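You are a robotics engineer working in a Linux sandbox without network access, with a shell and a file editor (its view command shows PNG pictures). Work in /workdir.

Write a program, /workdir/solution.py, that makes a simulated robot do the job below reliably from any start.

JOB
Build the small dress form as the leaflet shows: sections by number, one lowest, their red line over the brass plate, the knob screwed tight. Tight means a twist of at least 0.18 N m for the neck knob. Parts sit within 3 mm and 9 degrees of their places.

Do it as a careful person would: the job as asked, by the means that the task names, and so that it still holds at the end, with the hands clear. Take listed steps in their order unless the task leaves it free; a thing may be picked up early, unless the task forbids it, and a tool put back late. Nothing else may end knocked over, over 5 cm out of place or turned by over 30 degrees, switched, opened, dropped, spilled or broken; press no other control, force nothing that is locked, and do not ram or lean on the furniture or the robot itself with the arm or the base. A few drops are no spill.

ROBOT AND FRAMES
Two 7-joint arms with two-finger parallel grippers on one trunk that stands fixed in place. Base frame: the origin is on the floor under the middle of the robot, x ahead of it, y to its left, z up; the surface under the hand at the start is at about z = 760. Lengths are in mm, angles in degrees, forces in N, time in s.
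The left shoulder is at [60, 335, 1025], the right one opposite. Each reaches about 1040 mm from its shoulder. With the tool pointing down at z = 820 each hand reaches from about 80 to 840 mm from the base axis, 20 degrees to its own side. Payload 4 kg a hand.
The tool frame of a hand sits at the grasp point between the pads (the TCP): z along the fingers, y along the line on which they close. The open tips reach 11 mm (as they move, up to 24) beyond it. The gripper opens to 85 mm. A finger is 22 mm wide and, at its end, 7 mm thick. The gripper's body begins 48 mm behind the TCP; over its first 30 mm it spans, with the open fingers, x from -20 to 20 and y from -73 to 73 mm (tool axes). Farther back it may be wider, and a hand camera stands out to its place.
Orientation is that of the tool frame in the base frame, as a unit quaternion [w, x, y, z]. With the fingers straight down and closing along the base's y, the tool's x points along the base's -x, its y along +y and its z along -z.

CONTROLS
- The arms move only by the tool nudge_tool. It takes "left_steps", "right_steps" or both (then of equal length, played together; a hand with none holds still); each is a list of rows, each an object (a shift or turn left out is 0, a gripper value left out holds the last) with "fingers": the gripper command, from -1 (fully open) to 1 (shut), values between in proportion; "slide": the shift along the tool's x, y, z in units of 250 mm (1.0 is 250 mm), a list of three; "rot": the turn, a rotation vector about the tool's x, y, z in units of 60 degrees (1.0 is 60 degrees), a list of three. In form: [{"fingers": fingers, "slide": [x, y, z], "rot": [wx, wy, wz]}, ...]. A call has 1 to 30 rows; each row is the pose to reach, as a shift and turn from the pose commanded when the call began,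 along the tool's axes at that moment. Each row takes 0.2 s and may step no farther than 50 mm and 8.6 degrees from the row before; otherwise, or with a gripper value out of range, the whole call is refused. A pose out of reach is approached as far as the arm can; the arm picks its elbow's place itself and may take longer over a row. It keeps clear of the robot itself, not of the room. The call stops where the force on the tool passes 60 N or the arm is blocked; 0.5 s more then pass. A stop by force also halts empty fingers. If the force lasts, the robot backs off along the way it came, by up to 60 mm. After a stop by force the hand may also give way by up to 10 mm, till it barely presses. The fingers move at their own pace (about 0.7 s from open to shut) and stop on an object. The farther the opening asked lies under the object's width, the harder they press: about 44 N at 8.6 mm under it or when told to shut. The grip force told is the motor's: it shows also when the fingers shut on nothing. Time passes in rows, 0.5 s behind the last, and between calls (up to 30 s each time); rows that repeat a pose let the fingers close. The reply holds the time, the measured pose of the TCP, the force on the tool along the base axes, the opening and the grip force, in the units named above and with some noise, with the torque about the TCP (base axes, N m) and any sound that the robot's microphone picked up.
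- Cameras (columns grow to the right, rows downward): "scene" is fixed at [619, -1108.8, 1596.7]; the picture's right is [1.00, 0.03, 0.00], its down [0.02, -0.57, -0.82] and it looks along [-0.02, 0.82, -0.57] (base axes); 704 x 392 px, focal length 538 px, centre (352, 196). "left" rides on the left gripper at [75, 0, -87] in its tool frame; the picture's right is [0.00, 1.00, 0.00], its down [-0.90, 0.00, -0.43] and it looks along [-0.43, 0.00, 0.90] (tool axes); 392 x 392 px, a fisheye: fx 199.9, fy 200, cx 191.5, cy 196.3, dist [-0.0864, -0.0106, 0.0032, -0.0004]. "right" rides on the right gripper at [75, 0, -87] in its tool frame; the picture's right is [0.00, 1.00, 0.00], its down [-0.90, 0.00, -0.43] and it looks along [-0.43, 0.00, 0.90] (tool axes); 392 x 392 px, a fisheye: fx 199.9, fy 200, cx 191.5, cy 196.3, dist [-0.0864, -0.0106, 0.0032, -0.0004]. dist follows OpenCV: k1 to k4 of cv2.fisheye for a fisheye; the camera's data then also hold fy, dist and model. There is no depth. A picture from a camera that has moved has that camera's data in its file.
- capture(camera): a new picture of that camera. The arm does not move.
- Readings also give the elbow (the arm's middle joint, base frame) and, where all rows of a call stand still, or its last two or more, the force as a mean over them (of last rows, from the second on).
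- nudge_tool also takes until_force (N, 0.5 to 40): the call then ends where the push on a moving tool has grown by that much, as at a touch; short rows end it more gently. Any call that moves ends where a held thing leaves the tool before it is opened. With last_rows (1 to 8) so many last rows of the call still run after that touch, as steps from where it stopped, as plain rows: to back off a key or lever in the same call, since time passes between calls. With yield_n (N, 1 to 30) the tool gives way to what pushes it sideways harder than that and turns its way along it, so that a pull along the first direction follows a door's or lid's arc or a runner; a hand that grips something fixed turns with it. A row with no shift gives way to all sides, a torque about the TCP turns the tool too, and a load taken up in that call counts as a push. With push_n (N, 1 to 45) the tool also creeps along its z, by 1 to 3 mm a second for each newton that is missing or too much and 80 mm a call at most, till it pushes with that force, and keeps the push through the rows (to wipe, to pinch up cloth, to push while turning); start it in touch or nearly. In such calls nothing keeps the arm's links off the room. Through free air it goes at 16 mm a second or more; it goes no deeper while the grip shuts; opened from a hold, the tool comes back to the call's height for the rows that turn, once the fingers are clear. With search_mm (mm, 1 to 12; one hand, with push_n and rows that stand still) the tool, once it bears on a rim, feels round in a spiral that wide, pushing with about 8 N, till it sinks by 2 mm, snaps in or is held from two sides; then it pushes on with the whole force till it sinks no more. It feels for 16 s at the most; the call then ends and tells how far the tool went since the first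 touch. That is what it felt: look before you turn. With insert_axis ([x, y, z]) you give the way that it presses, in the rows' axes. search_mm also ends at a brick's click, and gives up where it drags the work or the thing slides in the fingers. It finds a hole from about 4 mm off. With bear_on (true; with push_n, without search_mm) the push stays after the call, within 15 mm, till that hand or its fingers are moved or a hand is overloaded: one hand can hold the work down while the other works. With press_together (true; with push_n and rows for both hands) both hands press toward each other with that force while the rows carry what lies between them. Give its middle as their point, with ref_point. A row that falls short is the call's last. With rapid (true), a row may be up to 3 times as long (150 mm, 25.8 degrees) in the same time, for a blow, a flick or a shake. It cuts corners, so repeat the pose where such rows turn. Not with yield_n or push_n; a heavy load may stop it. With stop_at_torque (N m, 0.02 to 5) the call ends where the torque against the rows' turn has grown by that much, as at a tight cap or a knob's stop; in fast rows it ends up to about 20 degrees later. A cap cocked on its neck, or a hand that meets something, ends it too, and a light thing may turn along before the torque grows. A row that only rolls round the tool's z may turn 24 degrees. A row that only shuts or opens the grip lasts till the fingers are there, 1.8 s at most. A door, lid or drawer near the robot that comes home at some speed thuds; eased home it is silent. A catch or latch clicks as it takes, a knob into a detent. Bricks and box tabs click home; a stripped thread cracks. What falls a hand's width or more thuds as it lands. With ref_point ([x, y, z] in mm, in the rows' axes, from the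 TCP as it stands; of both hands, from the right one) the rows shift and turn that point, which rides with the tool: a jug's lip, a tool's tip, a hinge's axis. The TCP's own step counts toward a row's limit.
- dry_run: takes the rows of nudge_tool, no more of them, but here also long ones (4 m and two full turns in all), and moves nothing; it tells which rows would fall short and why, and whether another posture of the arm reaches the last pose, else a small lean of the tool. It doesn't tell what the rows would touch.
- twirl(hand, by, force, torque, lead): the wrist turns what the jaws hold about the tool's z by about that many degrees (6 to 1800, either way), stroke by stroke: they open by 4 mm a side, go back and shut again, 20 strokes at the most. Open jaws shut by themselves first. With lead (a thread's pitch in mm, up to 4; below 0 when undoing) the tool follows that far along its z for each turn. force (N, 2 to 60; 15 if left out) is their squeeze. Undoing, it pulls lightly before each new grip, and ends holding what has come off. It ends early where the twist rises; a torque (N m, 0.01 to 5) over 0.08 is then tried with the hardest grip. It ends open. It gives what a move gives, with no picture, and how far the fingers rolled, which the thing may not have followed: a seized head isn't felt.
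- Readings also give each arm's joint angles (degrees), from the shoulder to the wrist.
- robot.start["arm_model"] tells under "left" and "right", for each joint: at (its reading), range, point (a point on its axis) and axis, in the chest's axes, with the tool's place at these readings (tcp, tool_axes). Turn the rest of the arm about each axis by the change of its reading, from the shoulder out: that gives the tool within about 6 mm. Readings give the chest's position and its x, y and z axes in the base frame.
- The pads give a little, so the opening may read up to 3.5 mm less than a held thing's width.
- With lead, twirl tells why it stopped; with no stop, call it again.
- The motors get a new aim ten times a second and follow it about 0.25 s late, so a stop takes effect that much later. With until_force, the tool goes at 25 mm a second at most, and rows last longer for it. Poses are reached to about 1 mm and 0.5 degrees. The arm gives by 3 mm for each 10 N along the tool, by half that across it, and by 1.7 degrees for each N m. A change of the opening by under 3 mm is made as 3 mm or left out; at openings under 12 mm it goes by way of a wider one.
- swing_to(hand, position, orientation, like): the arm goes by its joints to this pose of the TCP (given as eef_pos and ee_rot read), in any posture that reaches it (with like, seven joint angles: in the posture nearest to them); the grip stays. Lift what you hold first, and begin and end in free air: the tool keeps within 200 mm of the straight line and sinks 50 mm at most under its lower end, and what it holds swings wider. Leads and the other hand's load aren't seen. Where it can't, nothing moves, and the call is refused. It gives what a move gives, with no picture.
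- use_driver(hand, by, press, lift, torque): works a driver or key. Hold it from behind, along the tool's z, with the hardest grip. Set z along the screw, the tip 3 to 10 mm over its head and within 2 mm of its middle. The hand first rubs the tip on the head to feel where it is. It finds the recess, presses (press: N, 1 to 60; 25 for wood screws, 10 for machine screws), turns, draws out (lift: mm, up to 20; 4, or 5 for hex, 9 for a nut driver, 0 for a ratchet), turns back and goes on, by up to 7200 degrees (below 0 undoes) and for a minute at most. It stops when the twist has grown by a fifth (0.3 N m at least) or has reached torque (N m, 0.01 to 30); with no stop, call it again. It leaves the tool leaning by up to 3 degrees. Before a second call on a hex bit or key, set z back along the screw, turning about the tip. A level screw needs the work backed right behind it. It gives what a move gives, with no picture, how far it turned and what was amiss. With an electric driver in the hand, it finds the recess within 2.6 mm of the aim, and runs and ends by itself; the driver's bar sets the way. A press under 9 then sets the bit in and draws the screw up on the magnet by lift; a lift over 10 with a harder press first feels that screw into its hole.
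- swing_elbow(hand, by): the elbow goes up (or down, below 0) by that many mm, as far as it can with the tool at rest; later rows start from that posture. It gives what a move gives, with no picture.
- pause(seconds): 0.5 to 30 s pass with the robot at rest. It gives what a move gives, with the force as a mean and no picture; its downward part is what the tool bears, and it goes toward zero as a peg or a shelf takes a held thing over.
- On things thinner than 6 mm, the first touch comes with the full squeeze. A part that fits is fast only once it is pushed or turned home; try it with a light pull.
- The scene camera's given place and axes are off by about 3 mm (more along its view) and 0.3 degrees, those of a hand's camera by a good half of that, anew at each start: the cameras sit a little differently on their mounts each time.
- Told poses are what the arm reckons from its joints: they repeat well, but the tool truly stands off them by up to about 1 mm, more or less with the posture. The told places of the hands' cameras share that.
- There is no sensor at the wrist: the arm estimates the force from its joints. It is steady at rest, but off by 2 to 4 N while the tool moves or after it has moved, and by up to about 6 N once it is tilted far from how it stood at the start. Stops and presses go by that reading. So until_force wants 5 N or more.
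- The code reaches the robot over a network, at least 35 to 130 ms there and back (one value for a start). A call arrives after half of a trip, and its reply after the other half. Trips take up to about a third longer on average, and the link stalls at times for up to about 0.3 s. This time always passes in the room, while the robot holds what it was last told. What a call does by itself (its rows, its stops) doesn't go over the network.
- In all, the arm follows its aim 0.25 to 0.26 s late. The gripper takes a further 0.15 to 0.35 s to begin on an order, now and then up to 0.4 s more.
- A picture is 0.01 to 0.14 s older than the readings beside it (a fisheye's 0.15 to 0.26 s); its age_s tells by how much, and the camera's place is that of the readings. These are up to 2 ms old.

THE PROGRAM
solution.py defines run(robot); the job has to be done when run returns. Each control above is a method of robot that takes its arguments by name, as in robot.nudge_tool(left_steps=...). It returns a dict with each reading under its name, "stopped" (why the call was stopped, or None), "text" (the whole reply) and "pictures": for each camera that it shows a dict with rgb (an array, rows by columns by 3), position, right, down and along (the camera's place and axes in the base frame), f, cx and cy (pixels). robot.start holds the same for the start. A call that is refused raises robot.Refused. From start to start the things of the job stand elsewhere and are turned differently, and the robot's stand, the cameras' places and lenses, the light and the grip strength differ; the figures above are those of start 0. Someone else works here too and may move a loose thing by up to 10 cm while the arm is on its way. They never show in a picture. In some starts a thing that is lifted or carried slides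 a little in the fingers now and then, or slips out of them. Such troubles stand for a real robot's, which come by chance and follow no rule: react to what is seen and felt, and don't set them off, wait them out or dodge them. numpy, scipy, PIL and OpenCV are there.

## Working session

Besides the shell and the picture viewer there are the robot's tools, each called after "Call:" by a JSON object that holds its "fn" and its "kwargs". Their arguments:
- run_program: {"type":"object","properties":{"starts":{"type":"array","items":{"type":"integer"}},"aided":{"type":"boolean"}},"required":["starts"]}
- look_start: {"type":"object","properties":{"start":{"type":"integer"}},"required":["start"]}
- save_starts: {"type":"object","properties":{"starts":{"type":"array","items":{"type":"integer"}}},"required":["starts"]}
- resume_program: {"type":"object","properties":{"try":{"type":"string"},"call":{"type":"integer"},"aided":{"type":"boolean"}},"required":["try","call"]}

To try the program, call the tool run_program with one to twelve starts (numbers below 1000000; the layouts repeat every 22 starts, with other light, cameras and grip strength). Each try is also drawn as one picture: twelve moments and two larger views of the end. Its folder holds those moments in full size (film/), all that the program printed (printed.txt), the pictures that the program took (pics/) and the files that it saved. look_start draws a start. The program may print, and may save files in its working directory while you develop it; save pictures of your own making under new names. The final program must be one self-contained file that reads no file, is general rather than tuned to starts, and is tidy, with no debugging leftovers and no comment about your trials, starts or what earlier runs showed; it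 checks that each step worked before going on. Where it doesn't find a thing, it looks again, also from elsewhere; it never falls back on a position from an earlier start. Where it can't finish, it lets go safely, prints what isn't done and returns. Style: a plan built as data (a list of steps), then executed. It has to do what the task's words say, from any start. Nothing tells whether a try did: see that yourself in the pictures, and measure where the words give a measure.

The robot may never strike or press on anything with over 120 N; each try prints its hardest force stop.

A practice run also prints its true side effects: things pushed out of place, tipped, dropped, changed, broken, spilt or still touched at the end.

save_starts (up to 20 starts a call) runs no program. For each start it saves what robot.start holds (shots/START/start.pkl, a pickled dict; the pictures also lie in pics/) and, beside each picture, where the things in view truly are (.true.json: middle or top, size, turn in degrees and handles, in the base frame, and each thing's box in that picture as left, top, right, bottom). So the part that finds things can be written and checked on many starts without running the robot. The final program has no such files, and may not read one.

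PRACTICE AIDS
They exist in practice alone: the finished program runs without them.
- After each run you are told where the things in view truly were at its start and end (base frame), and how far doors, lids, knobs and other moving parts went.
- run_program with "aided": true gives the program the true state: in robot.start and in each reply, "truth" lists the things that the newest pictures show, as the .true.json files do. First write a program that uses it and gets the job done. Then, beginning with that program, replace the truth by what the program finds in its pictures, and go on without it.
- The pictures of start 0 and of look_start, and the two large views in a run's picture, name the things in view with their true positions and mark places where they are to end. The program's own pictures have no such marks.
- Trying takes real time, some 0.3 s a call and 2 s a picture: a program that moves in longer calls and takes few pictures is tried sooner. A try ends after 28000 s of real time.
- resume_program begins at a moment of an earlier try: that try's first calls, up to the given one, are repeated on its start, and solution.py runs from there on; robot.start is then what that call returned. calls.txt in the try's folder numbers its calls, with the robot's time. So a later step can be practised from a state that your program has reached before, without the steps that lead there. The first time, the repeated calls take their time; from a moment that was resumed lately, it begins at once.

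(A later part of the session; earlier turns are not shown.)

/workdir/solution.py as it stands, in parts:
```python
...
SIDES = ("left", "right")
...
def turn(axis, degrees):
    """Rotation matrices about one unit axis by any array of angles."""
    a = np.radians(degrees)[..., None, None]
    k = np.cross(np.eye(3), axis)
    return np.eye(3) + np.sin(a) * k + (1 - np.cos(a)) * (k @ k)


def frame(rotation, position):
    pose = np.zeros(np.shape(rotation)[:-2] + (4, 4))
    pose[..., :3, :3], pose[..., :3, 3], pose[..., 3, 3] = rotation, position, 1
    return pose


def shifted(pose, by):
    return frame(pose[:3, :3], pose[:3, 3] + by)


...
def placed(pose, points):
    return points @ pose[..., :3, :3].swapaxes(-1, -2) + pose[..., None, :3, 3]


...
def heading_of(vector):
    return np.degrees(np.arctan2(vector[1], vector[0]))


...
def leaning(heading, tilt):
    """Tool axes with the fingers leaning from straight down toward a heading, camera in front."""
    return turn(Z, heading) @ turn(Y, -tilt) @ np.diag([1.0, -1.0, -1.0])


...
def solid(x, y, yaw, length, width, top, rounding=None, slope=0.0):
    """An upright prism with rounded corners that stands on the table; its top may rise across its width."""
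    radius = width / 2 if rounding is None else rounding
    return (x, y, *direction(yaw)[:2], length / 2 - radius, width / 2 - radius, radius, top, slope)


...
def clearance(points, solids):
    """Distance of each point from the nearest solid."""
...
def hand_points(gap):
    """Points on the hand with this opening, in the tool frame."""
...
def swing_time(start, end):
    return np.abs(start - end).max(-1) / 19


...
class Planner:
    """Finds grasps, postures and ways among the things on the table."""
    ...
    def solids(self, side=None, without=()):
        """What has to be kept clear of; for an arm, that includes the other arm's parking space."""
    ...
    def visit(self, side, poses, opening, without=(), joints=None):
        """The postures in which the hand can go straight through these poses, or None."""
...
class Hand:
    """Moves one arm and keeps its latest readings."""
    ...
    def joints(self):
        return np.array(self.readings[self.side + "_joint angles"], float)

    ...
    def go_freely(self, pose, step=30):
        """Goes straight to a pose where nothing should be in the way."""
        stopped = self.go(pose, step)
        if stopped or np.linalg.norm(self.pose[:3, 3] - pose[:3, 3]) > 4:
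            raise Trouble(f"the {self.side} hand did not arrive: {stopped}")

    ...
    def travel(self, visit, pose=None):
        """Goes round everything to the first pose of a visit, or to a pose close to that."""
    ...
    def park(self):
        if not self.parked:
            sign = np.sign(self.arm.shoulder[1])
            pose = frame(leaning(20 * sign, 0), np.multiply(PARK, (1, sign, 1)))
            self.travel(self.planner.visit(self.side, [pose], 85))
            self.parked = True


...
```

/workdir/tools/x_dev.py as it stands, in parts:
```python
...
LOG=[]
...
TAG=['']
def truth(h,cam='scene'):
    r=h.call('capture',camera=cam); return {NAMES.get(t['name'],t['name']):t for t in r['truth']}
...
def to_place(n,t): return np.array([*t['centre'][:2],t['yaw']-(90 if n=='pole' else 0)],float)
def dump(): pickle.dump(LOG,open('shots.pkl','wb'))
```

View /workdir/view/a.png

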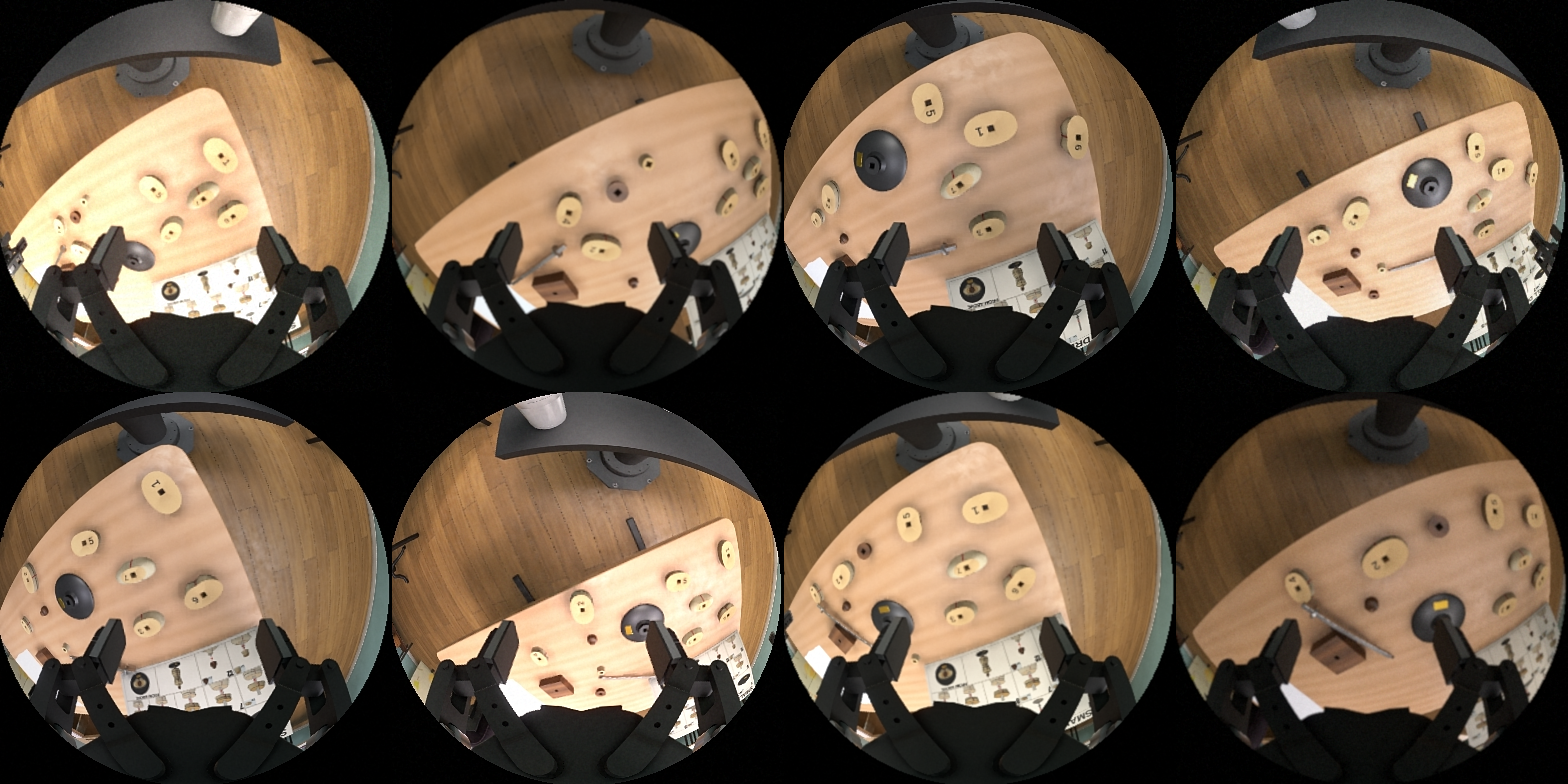

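View /workdir/view/b.png

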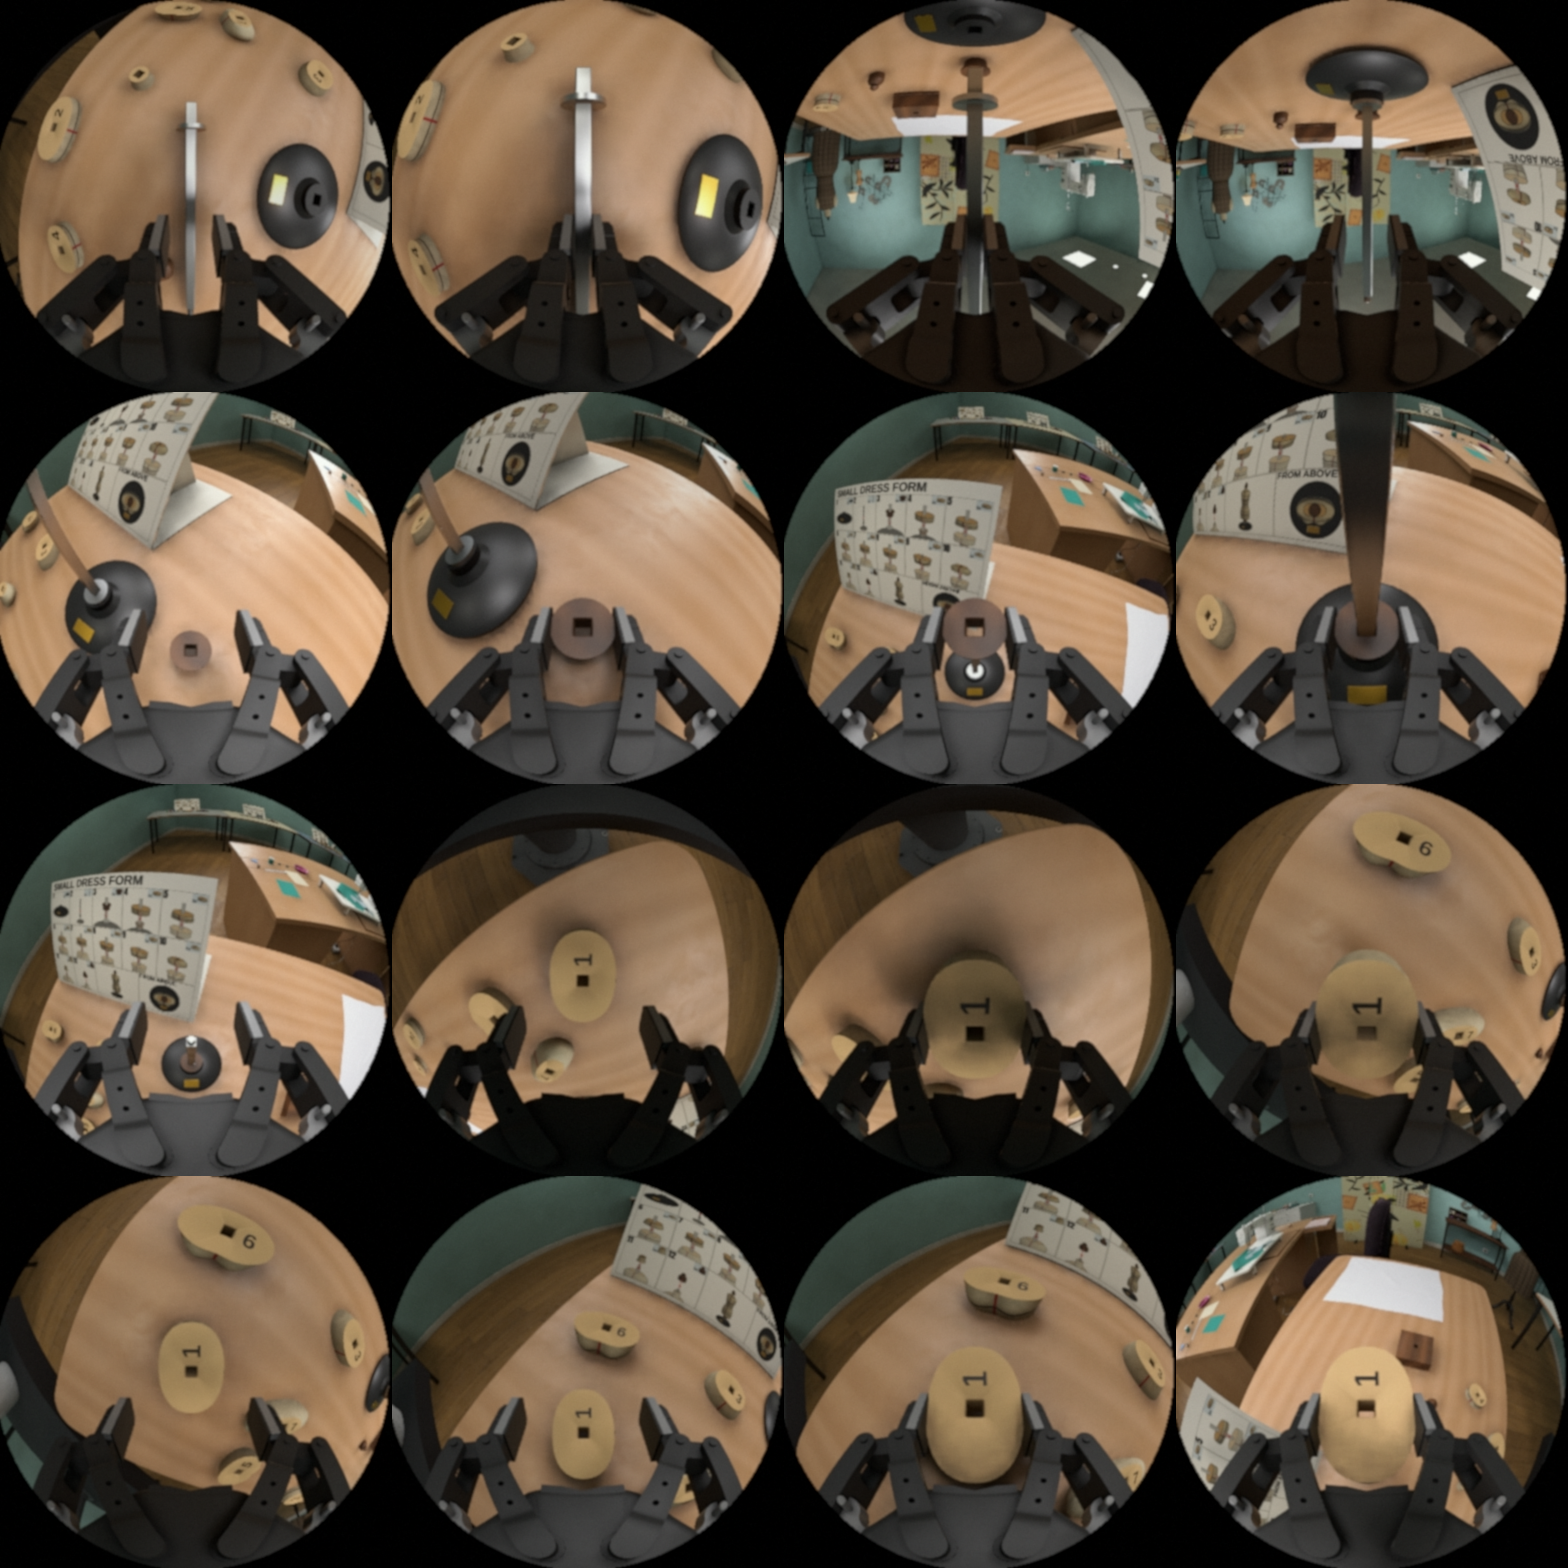

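```bash
cd /workdir && python3 -c "
import pickle,numpy as np
A=[]
for s in range(40):
    st=pickle.load(open(f'shots/{s}/start.pkl','rb'))
    A.append(list(st['left_eef_pos'])+list(st['right_eef_pos'])+list(st['left_ee_rot'])+list(st['chest position']))
A=np.array(A); np.set_printoptions(precision=1,suppress=True,linewidth=200); print(A.min(0),A.max(0),sep='\n'); print(A[:22,:6])
"
cat > tools/x7.py <<'E'
CAMERA=np.array([75,0,-87.])
def look_poses(P,point,distance,joints):
    out=[]
    for side in SIDES:
        outward=heading_of(point-P.arms[side].shoulder)
        for turn_,tilt in product((0,-35,35),(15,30,45,60)):
            rot=leaning(outward+turn_,tilt); sight=rot@turn(Y,-14)@Z
            pose=frame(rot,point-distance*sight-rot@CAMERA)
            v=P.visit(side,[pose],85)
            if v and clearance(placed(pose,hand_points(85)),P.solids(side)).min()>30: out.append(((swing_time(joints[side],v.entry)+v.cost).min()+abs(tilt-15)/4,side,v))
    return out
def run1(robot):
    P=Planner(robot.start); R=dict(robot.start); H={s:Hand(robot,s,P,R) for s in SIDES}
    for c in ('scene','left','right'): LOG.append(dict(tag='start',cam=c,pic=robot.start['pictures'][c],truth=robot.start['truth'],pose=H[c].pose if c in H else None,gap=85))
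    so=P.solids; P.solids=lambda side=None,without=(): so(side,without)+[solid(900,0,0,700,1600,1030,5)]
    for s in SIDES:
        if H[s].pose[2,3]<1100: H[s].go_freely(shifted(H[s].pose,(1100-H[s].pose[2,3])*Z),45)
    def look(point,distance,tag):
        o=look_poses(P,np.array([*point,783.]),distance,{s:H[s].joints for s in SIDES})
        if not o: print('no look',point); return
        _,side,v=min(o,key=lambda o:o[0]+10*H[o[1]].parked)
        for s in SIDES:
            if s!=side: H[s].park()
        H[side].travel(v); TAG[0]=tag
        return truth(H[side],side)
    T={}
    for p in ((500,250),(800,200),(800,-250),(550,-200)): T.update(look(p,450,'high') or {})
    if 'leaflet' not in T: print('NO LEAFLET'); return
    P.solids=so; P.places['leaflet']=to_place('leaflet',T['leaflet'])
    for p in ((620,-400),(860,-400),(860,-150),(620,-150),(380,-150),(380,100),(620,100),(860,100),(620,350),(380,350)): look(p,280,'mid')
    TAG[0]='end'; truth(H['left'])
E
cat src/[a-d]_*.py tools/x_dev.py tools/x7.py > solution.py
```

```text
[ 389.7   97.2 1001.6  372.9 -586.2 1002.2   -0.    -0.     1.    -0.    -0.2   -0.3 1024.6]
[ 543.6  553.4 1109.9  551.8  -40.8 1107.3    0.     0.     1.     0.     0.2    0.2 1025. ]
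[[ 393.1  239.1 1109.6  519.  -161.5 1002.6]
 [ 489.9  307.9 1052.1  453.   -81.9 1056.4]
 [ 518.3  163.1 1031.8  408.2 -211.7 1096.7]
 [ 514.   177.6 1018.3  433.9 -152.8 1098.8]
 [ 435.8  146.9 1067.1  479.1 -256.2 1036.4]
 [ 526.8  310.4 1008.1  440.9 -130.8 1104. ]
 [ 434.9  149.4 1100.3  487.9 -239.7 1012.7]
 [ 483.7  247.6 1012.   420.2 -187.3 1097.9]
 [ 415.6  350.9 1103.4  451.5  -86.1 1101.2]
 [ 500.8  211.8 1045.6  389.8 -244.1 1107.3]
 [ 479.7  254.8 1074.   530.4 -119.1 1014.4]
 [ 463.8  283.1 1052.6  373.3  -48.4 1082. ]
 [ 434.4  150.6 1073.8  418.2 -191.  1079.8]
 [ 479.6  553.4 1025.1  507.  -384.7 1028.2]
 [ 441.2  128.8 1052.   433.2 -153.7 1065.7]
 [ 497.7  217.8 1035.6  411.  -206.  1102.1]
 [ 490.3  235.  1012.8  423.5 -179.  1077.8]
 [ 449.4  307.1 1078.9  535.1  -96.3 1002.2]
 [ 497.   220.2 1049.8  505.9 -199.7 1011.4]
 [ 543.6  356.6 1020.5  443.6 -119.3 1080.3]
 [ 444.7  117.  1066.7  459.9 -289.9 1104. ]
 [ 467.9  276.2 1089.   450.2  -92.8 1099.2]]
```

Call:
{"fn": "run_program", "kwargs": {"starts": [0,9], "aided": true}}

```text
start 0: the program crashed; ended at 0 s after 0 calls; force stops 0; side effects: none; picture: runs/020_start0/film.png
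truly, at the start (base frame, mm): form foot middle [727.0, 67.0, 777.0], turned -40.0 degrees; form pole middle [794.0, -288.0, 770.0], turned 45.0 degrees; hem spacer middle [587.0, -103.0, 770.0], turned -42.0 degrees; hem section middle [418.0, 301.0, 772.0], turned 43.0 degrees; hip section middle [717.0, -126.0, 772.0], turned -105.0 degrees; belly section middle [618.0, 186.0, 771.0], turned -33.0 degrees; waist section middle [626.0, -190.0, 771.0], turned -15.0 degrees; rib section middle [498.0, 150.0, 771.0], turned 43.0 degrees; bust section middle [564.0, 338.0, 773.0], turned -52.0 degrees; shoulder section middle [519.0, 265.0, 773.0], turned -51.0 degrees; form neck middle [533.0, -51.0, 770.0], turned -103.0 degrees; neck knob middle [850.0, -33.0, 775.0], turned -110.0 degrees; pole block middle [861.0, -236.0, 777.0], turned -68.0 degrees
truly, at the end (base frame, mm): form foot middle [727.0, 67.0, 777.0], turned -40.0 degrees; form pole middle [794.0, -288.0, 770.0], turned 45.0 degrees; hem spacer middle [587.0, -103.0, 770.0], turned -42.0 degrees; hem section middle [418.0, 301.0, 772.0], turned 43.0 degrees; hip section middle [717.0, -126.0, 772.0], turned -105.0 degrees; belly section middle [618.0, 186.0, 771.0], turned -33.0 degrees; waist section middle [626.0, -190.0, 771.0], turned -15.0 degrees; rib section middle [498.0, 150.0, 771.0], turned 43.0 degrees; bust section middle [564.0, 338.0, 773.0], turned -52.0 degrees; shoulder section middle [519.0, 265.0, 773.0], turned -51.0 degrees; form neck middle [533.0, -51.0, 770.0], turned -103.0 degrees; neck knob middle [850.0, -33.0, 775.0], turned -110.0 degrees; pole block middle [861.0, -236.0, 777.0], turned -68.0 degrees
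Traceback (most recent call last):
KeyError: 'run'

start 9: the program crashed; ended at 0 s after 0 calls; force stops 0; side effects: none; picture: runs/020_start9/film.png
truly, at the start (base frame, mm): form foot middle [624.0, -81.0, 777.0], turned 16.0 degrees; form pole middle [853.0, -70.0, 770.0], turned -1.0 degrees; hem spacer middle [937.0, -181.0, 770.0], turned 142.0 degrees; hem section middle [407.0, 160.0, 772.0], turned -147.0 degrees; hip section middle [564.0, -246.0, 772.0], turned -169.0 degrees; belly section middle [690.0, 113.0, 771.0], turned -60.0 degrees; waist section middle [742.0, -377.0, 771.0], turned -154.0 degrees; rib section middle [491.0, -6.0, 771.0], turned 99.0 degrees; bust section middle [601.0, 233.0, 773.0], turned -54.0 degrees; shoulder section middle [561.0, 100.0, 773.0], turned -72.0 degrees; form neck middle [806.0, -187.0, 770.0], turned 89.0 degrees; neck knob middle [670.0, -219.0, 775.0], turned 174.0 degrees; leaflet middle [879.0, 224.0, 893.0], turned -63.0 degrees
truly, at the end (base frame, mm): form foot middle [624.0, -81.0, 777.0], turned 16.0 degrees; form pole middle [853.0, -70.0, 770.0], turned -1.0 degrees; hem spacer middle [937.0, -181.0, 770.0], turned 142.0 degrees; hem section middle [407.0, 160.0, 772.0], turned -147.0 degrees; hip section middle [564.0, -246.0, 772.0], turned -169.0 degrees; belly section middle [690.0, 113.0, 771.0], turned -60.0 degrees; waist section middle [742.0, -377.0, 771.0], turned -154.0 degrees; rib section middle [491.0, -6.0, 771.0], turned 99.0 degrees; bust section middle [601.0, 233.0, 773.0], turned -54.0 degrees; shoulder section middle [561.0, 100.0, 773.0], turned -72.0 degrees; form neck middle [806.0, -187.0, 770.0], turned 89.0 degrees; neck knob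 middle [670.0, -219.0, 775.0], turned 174.0 degrees; leaflet middle [879.0, 224.0, 893.0], turned -63.0 degrees
Traceback (most recent call last):
KeyError: 'run'
```

```bash
cd /workdir && cat >> tools/x_dev.py <<'E'
def run(robot):
    try: run1(robot)
    finally: dump()
E
cat src/[a-d]_*.py tools/x_dev.py tools/x7.py > solution.py
```

```text
(no output)
```

Call:
{"fn": "run_program", "kwargs": {"starts": [0,9], "aided": true}}

```text
start 0: the program ran to its end; ended at 59 s after 33 calls; force stops 0; side effects: none; picture: runs/021_start0/film.png
truly, at the start (base frame, mm): form foot middle [727.0, 67.0, 777.0], turned -40.0 degrees; form pole middle [794.0, -288.0, 770.0], turned 45.0 degrees; hem spacer middle [587.0, -103.0, 770.0], turned -42.0 degrees; hem section middle [418.0, 301.0, 772.0], turned 43.0 degrees; hip section middle [717.0, -126.0, 772.0], turned -105.0 degrees; belly section middle [618.0, 186.0, 771.0], turned -33.0 degrees; waist section middle [626.0, -190.0, 771.0], turned -15.0 degrees; rib section middle [498.0, 150.0, 771.0], turned 43.0 degrees; bust section middle [564.0, 338.0, 773.0], turned -52.0 degrees; shoulder section middle [519.0, 265.0, 773.0], turned -51.0 degrees; form neck middle [533.0, -51.0, 770.0], turned -103.0 degrees; neck knob middle [850.0, -33.0, 775.0], turned -110.0 degrees; pole block middle [861.0, -236.0, 777.0], turned -68.0 degrees
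truly, at the end (base frame, mm): form foot middle [727.0, 67.0, 777.0], turned -40.0 degrees; form pole middle [794.0, -288.0, 770.0], turned 45.0 degrees; hem spacer middle [587.0, -103.0, 770.0], turned -42.0 degrees; hem section middle [418.0, 301.0, 772.0], turned 43.0 degrees; hip section middle [717.0, -126.0, 772.0], turned -105.0 degrees; belly section middle [618.0, 186.0, 771.0], turned -33.0 degrees; waist section middle [626.0, -190.0, 771.0], turned -15.0 degrees; rib section middle [498.0, 150.0, 771.0], turned 43.0 degrees; bust section middle [564.0, 338.0, 773.0], turned -52.0 degrees; shoulder section middle [519.0, 265.0, 773.0], turned -51.0 degrees; form neck middle [533.0, -51.0, 770.0], turned -103.0 degrees; neck knob middle [850.0, -33.0, 775.0], turned -110.0 degrees
1 r nudge [ 518.7 -161.3 1100. ] F [-0.9  0.8 -0.9] Tz -0.120 gap 85.2 J [ -2  29 -41  64  19  92 146]  {}
9 r swing [ 320.  -520.  1120.3] F [0.5 0.9 0.7] Tz -0.080 gap 85.2 J [-32   1   4  92   0  87  16]  {}
15 l swing [ 459.   291.2 1129.5] F [ 0.1 -1.4 -0.5] Tz 0.110 gap 85.2 J [ -4   4  -1  89 -12  77  50]  {}
18 l swing [ 697.2  303.1 1102.6] F [ 1.1 -2.6 -1.5] Tz 0.140 gap 85.2 J [ -9  32   0  61 -26  71  59]  {}
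22 l swing [ 685.2 -160.5 1102.7] F [ 0.1 -0.6 -0.5] Tz 0.080 gap 85.2 J [38 55  1 16 -1 80  0]  {}
23 l swing [ 510.6 -157.9 1130.7] F [ 1.6 -1.9 -0.8] Tz 0.080 gap 85.2 J [47 42  0 31  1 92  0]  {}
26 l swing [ 560.1 -321.4  939.5] F [ 0.7 -1.7 -1.8] Tz 0.140 gap 85.2 J [ 49  58 -12  40  13  53  -5]  {}
30 l swing [ 653.2  244.2 1062.6] F [ 1.3 -0.7 -0.4] Tz 0.120 gap 85.2 J [ 7 30 -5 66  6 70  6]  {}
32 l swing [ 319.6  519.9 1119.8] F [1.8 0.  0.4] Tz 0.110 gap 85.2 J [-28   1   8  92   0  87  17]  {}
36 r swing [ 805.2 -395.1  959.4] F [-0.5 -0.1 -1.1] Tz -0.080 gap 85.2 J [-5 57 -1 31  0 76  0]  {}
38 r swing [ 806.8 -163.5  959.7] F [ 0.7  0.1 -0.7] Tz -0.050 gap 85.2 J [ 11  63 -12  20  11  83  -2]  {}
43 r swing [ 586.4 -193.3  958.7] F [ 1.2 -0.2 -0.3] Tz -0.050 gap 85.2 J [  7  28  -2  87 -12  54  50]  {}
46 r swing [ 356.2 -199.4  959.2] F [ 1.8  1.1 -0.3] Tz 0.100 gap 85.2 J [ 11   2  -1 124 -17  45  63]  {}
48 r swing [378.5  45.5 959.1] F [-0.5  0.2 -0.8] Tz -0.180 gap 85.2 J [ 24  25 -27  97   2  49  40]  {}
51 r swing [604.1  47.8 959.3] F [-0.7  0.6 -2.1] Tz -0.010 gap 85.2 J [ 29  44  -1  58 -10  67  45]  {}
54 r swing [773.7  53.4 939. ] F [ 1.5  0.6 -1.5] Tz -0.030 gap 85.2 J [ 32  56  12  45 -13  51   6]  {}
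56 r swing [557.2 274.9 938.9] F [ 1.5 -0.3 -2.6] Tz 0.040 gap 85.2 J [50 51 -1 55  1 44  0]  {}
58 r swing [355.8 300.4 960. ] F [-0.1  0.4 -0.3] Tz -0.240 gap 85.2 J [ 59  48 -14  53  12  65  -6]  {}

start 9: the program ran to its end; ended at 56 s after 33 calls; force stops 0; side effects: none; picture: runs/021_start9/film.png
truly, at the start (base frame, mm): form foot middle [624.0, -81.0, 777.0], turned 16.0 degrees; form pole middle [853.0, -70.0, 770.0], turned -1.0 degrees; hem spacer middle [937.0, -181.0, 770.0], turned 142.0 degrees; hem section middle [407.0, 160.0, 772.0], turned -147.0 degrees; hip section middle [564.0, -246.0, 772.0], turned -169.0 degrees; belly section middle [690.0, 113.0, 771.0], turned -60.0 degrees; waist section middle [742.0, -377.0, 771.0], turned -154.0 degrees; rib section middle [491.0, -6.0, 771.0], turned 99.0 degrees; bust section middle [601.0, 233.0, 773.0], turned -54.0 degrees; shoulder section middle [561.0, 100.0, 773.0], turned -72.0 degrees; form neck middle [806.0, -187.0, 770.0], turned 89.0 degrees; neck knob middle [670.0, -219.0, 775.0], turned 174.0 degrees; leaflet middle [879.0, 224.0, 893.0], turned -63.0 degrees
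truly, at the end (base frame, mm): form foot middle [624.0, -81.0, 777.0], turned 16.0 degrees; form pole middle [853.0, -70.0, 770.0], turned -1.0 degrees; hem spacer middle [937.0, -181.0, 770.0], turned 142.0 degrees; hem section middle [407.0, 160.0, 772.0], turned -147.0 degrees; hip section middle [564.0, -246.0, 772.0], turned -169.0 degrees; belly section middle [690.0, 113.0, 771.0], turned -60.0 degrees; waist section middle [742.0, -377.0, 771.0], turned -154.0 degrees; rib section middle [491.0, -6.0, 771.0], turned 99.0 degrees; bust section middle [601.0, 233.0, 773.0], turned -54.0 degrees; shoulder section middle [561.0, 100.0, 773.0], turned -72.0 degrees; form neck middle [806.0, -187.0, 770.0], turned 89.0 degrees; neck knob middle [670.0, -219.0, 775.0], turned 174.0 degrees
1 l nudge [ 500.6  211.8 1100.2] F [ 0.9 -1.1 -0.2] Tz 0.050 gap 85.2 J [-15  27 -52  71  21  91 147]  {}
9 r swing [ 319.6 -520.4 1119.9] F [0.5 1.9 0.6] Tz -0.070 gap 85.2 J [-16   0  20  92   0  87  17]  {}
14 l swing [ 459.2  291.4 1128.8] F [ 0.2 -0.7  0.3] Tz -0.130 gap 85.2 J [ -8   4  -5  89 -11  77  50]  {}
17 l swing [ 697.7  302.5 1102.7] F [-0.2  0.6  1.9] Tz 0.150 gap 85.2 J [ -9  32   1  60 -26  71  59]  {}
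20 l swing [ 685.6 -160.1 1103.3] F [-0.3 -0.5  0.4] Tz -0.070 gap 85.2 J [38 54  3 17 -3 79  1]  {}
23 l swing [ 511.6 -157.2 1128.6] F [-0.2  0.1  1.6] Tz -0.070 gap 85.2 J [47 42  2 31 -1 92  1]  {}
26 l swing [ 560.4 -321.5  939.7] F [-0.6  0.6  1.4] Tz -0.180 gap 85.2 J [ 49  58 -13  40  14  53  -6]  {}
29 l swing [ 652.7  243.9 1062.9] F [-0.1  0.   0.1] Tz -0.070 gap 85.2 J [ 6 30 -6 66  7 70  5]  {}
32 l swing [ 319.7  519.9 1120.6] F [ 0.7  1.3 -0.5] Tz -0.090 gap 85.2 J [-30   1   7  92   0  87  17]  {}
36 r swing [ 805.2 -395.2  959.3] F [-1.4  0.7 -0.8] Tz -0.120 gap 85.2 J [-5 57  1 32 -1 76  0]  {}
37 r swing [ 806.1 -161.   959.3] F [ 1.2 -1.3  0.6] Tz 0.040 gap 85.2 J [ 11  63 -12  20  11  83  -2]  {}
41 r swing [ 586.5 -193.5  959.7] F [ 2.9 -0.3 -0.8] Tz 0.080 gap 85.2 J [  8  28  -1  87 -12  54  50]  {}
44 r swing [ 355.9 -199.5  959. ] F [ 2.2  1.1 -0.1] Tz 0.090 gap 85.2 J [ 10   2  -2 125 -16  45  62]  {}
46 r swing [378.2  45.7 959.4] F [0.2 1.2 0.7] Tz 0.040 gap 85.2 J [ 25  25 -26  97   2  49  40]  {}
49 r swing [603.5  47.4 959. ] F [-0.3  0.3 -0.9] Tz -0.060 gap 85.2 J [ 29  44  -2  58 -10  66  46]  {}
51 r swing [773.4  54.1 940. ] F [-1.5 -1.4  0.6] Tz -0.070 gap 85.2 J [ 32  55  12  45 -13  50   6]  {}
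54 r swing [558.5 273.1 939.2] F [ 0.3  1.6 -0.2] Tz -0.150 gap 85.2 J [50 51 -1 55  1 44  0]  {}
56 r swing [357.5 300.1 960.1] F [1.9 0.6 1.7] Tz -0.130 gap 85.2 J [ 59  48 -15  52  13  66  -6]  {}
```

```bash
cd /workdir; cat runs/021_start9/printed.txt; ls -la runs/021_start*/printed.txt --time-style=full-iso
```

```text
1 l nudge [ 500.6  211.8 1100.2] F [ 0.9 -1.1 -0.2] Tz 0.050 gap 85.2 J [-15  27 -52  71  21  91 147]  {}
9 r swing [ 319.6 -520.4 1119.9] F [0.5 1.9 0.6] Tz -0.070 gap 85.2 J [-16   0  20  92   0  87  17]  {}
14 l swing [ 459.2  291.4 1128.8] F [ 0.2 -0.7  0.3] Tz -0.130 gap 85.2 J [ -8   4  -5  89 -11  77  50]  {}
17 l swing [ 697.7  302.5 1102.7] F [-0.2  0.6  1.9] Tz 0.150 gap 85.2 J [ -9  32   1  60 -26  71  59]  {}
20 l swing [ 685.6 -160.1 1103.3] F [-0.3 -0.5  0.4] Tz -0.070 gap 85.2 J [38 54  3 17 -3 79  1]  {}
23 l swing [ 511.6 -157.2 1128.6] F [-0.2  0.1  1.6] Tz -0.070 gap 85.2 J [47 42  2 31 -1 92  1]  {}
26 l swing [ 560.4 -321.5  939.7] F [-0.6  0.6  1.4] Tz -0.180 gap 85.2 J [ 49  58 -13  40  14  53  -6]  {}
29 l swing [ 652.7  243.9 1062.9] F [-0.1  0.   0.1] Tz -0.070 gap 85.2 J [ 6 30 -6 66  7 70  5]  {}
32 l swing [ 319.7  519.9 1120.6] F [ 0.7  1.3 -0.5] Tz -0.090 gap 85.2 J [-30   1   7  92   0  87  17]  {}
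36 r swing [ 805.2 -395.2  959.3] F [-1.4  0.7 -0.8] Tz -0.120 gap 85.2 J [-5 57  1 32 -1 76  0]  {}
37 r swing [ 806.1 -161.   959.3] F [ 1.2 -1.3  0.6] Tz 0.040 gap 85.2 J [ 11  63 -12  20  11  83  -2]  {}
41 r swing [ 586.5 -193.5  959.7] F [ 2.9 -0.3 -0.8] Tz 0.080 gap 85.2 J [  8  28  -1  87 -12  54  50]  {}
44 r swing [ 355.9 -199.5  959. ] F [ 2.2  1.1 -0.1] Tz 0.090 gap 85.2 J [ 10   2  -2 125 -16  45  62]  {}
46 r swing [378.2  45.7 959.4] F [0.2 1.2 0.7] Tz 0.040 gap 85.2 J [ 25  25 -26  97   2  49  40]  {}
49 r swing [603.5  47.4 959. ] F [-0.3  0.3 -0.9] Tz -0.060 gap 85.2 J [ 29  44  -2  58 -10  66  46]  {}
51 r swing [773.4  54.1 940. ] F [-1.5 -1.4  0.6] Tz -0.070 gap 85.2 J [ 32  55  12  45 -13  50   6]  {}
54 r swing [558.5 273.1 939.2] F [ 0.3  1.6 -0.2] Tz -0.150 gap 85.2 J [50 51 -1 55  1 44  0]  {}
56 r swing [357.5 300.1 960.1] F [1.9 0.6 1.7] Tz -0.130 gap 85.2 J [ 59  48 -15  52  13  66  -6]  {}
-rw-r--r-- 1 agent agent 1877 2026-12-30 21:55:40.937145879 +0000 runs/021_start0/printed.txt
-rw-r--r-- 1 agent agent 1877 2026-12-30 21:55:41.442062309 +0000 runs/021_start9/printed.txt
```

```bash
cd /workdir && sed -i 's/^    else:$/    elif LOUD[0]:/; s/^LOG=\[\]/LOG=[]; LOUD=[True]/' tools/x_dev.py && python3 - <<'E'
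s=open('tools/x7.py').read()
s=s.replace("def run1(robot):\n","def run1(robot):\n    LOUD[0]=False\n")
s=s.replace("o[0]+10*H[o[1]].parked","o[0]+30*((o[1]=='left')!=(point[1]>0))")
s=s.replace("((500,250),(800,200),(800,-250),(550,-200))","((550,-200),(800,-250),(800,200),(500,250))")
s=s.replace("((620,-400),(860,-400),(860,-150),(620,-150),(380,-150),(380,100),(620,100),(860,100),(620,350),(380,350))","((380,350),(620,350),(860,100),(620,100),(380,100),(500,-150),(700,-150),(900,-150),(880,-400),(650,-400))")
open('tools/x7.py','w').write(s)
E
cat src/[a-d]_*.py tools/x_dev.py tools/x7.py > solution.py; sed -n 1,14p tools/x_dev.py
```

```text
import pickle
NAMES={'form foot':'foot','form pole':'pole','hem spacer':'spacer','form neck':'neck','neck knob':'knob','leaflet':'leaflet','pole block':'block',**{n+' section':n for n in SECTIONS}}
np.set_printoptions(precision=1,suppress=True,linewidth=200)
LOG=[]; LOUD=[True]
_call=Hand.call
def call(self,control,**a):
    r=_call(self,control,**a); s=self.side
    if control=='capture':
        c=a['camera']; LOG.append(dict(tag=TAG[0],cam=c,pic=r['pictures'][c],truth=r.get('truth'),pose=self.pose,gap=self.gap))
    elif LOUD[0]:
        print(f"{r['clock']:.0f}",s[0],control[:5],self.pose[:3,3],'F',self.force,'Tz %.3f'%self.torque[2],'gap',self.gap,'J',self.joints.round().astype(int),(r['stopped'] or '')[:90],{k:v for k,v in a.items() if 'steps' not in k and k not in('hand','position','orientation','like')})
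    return r
Hand.call=call
TAG=['']
```

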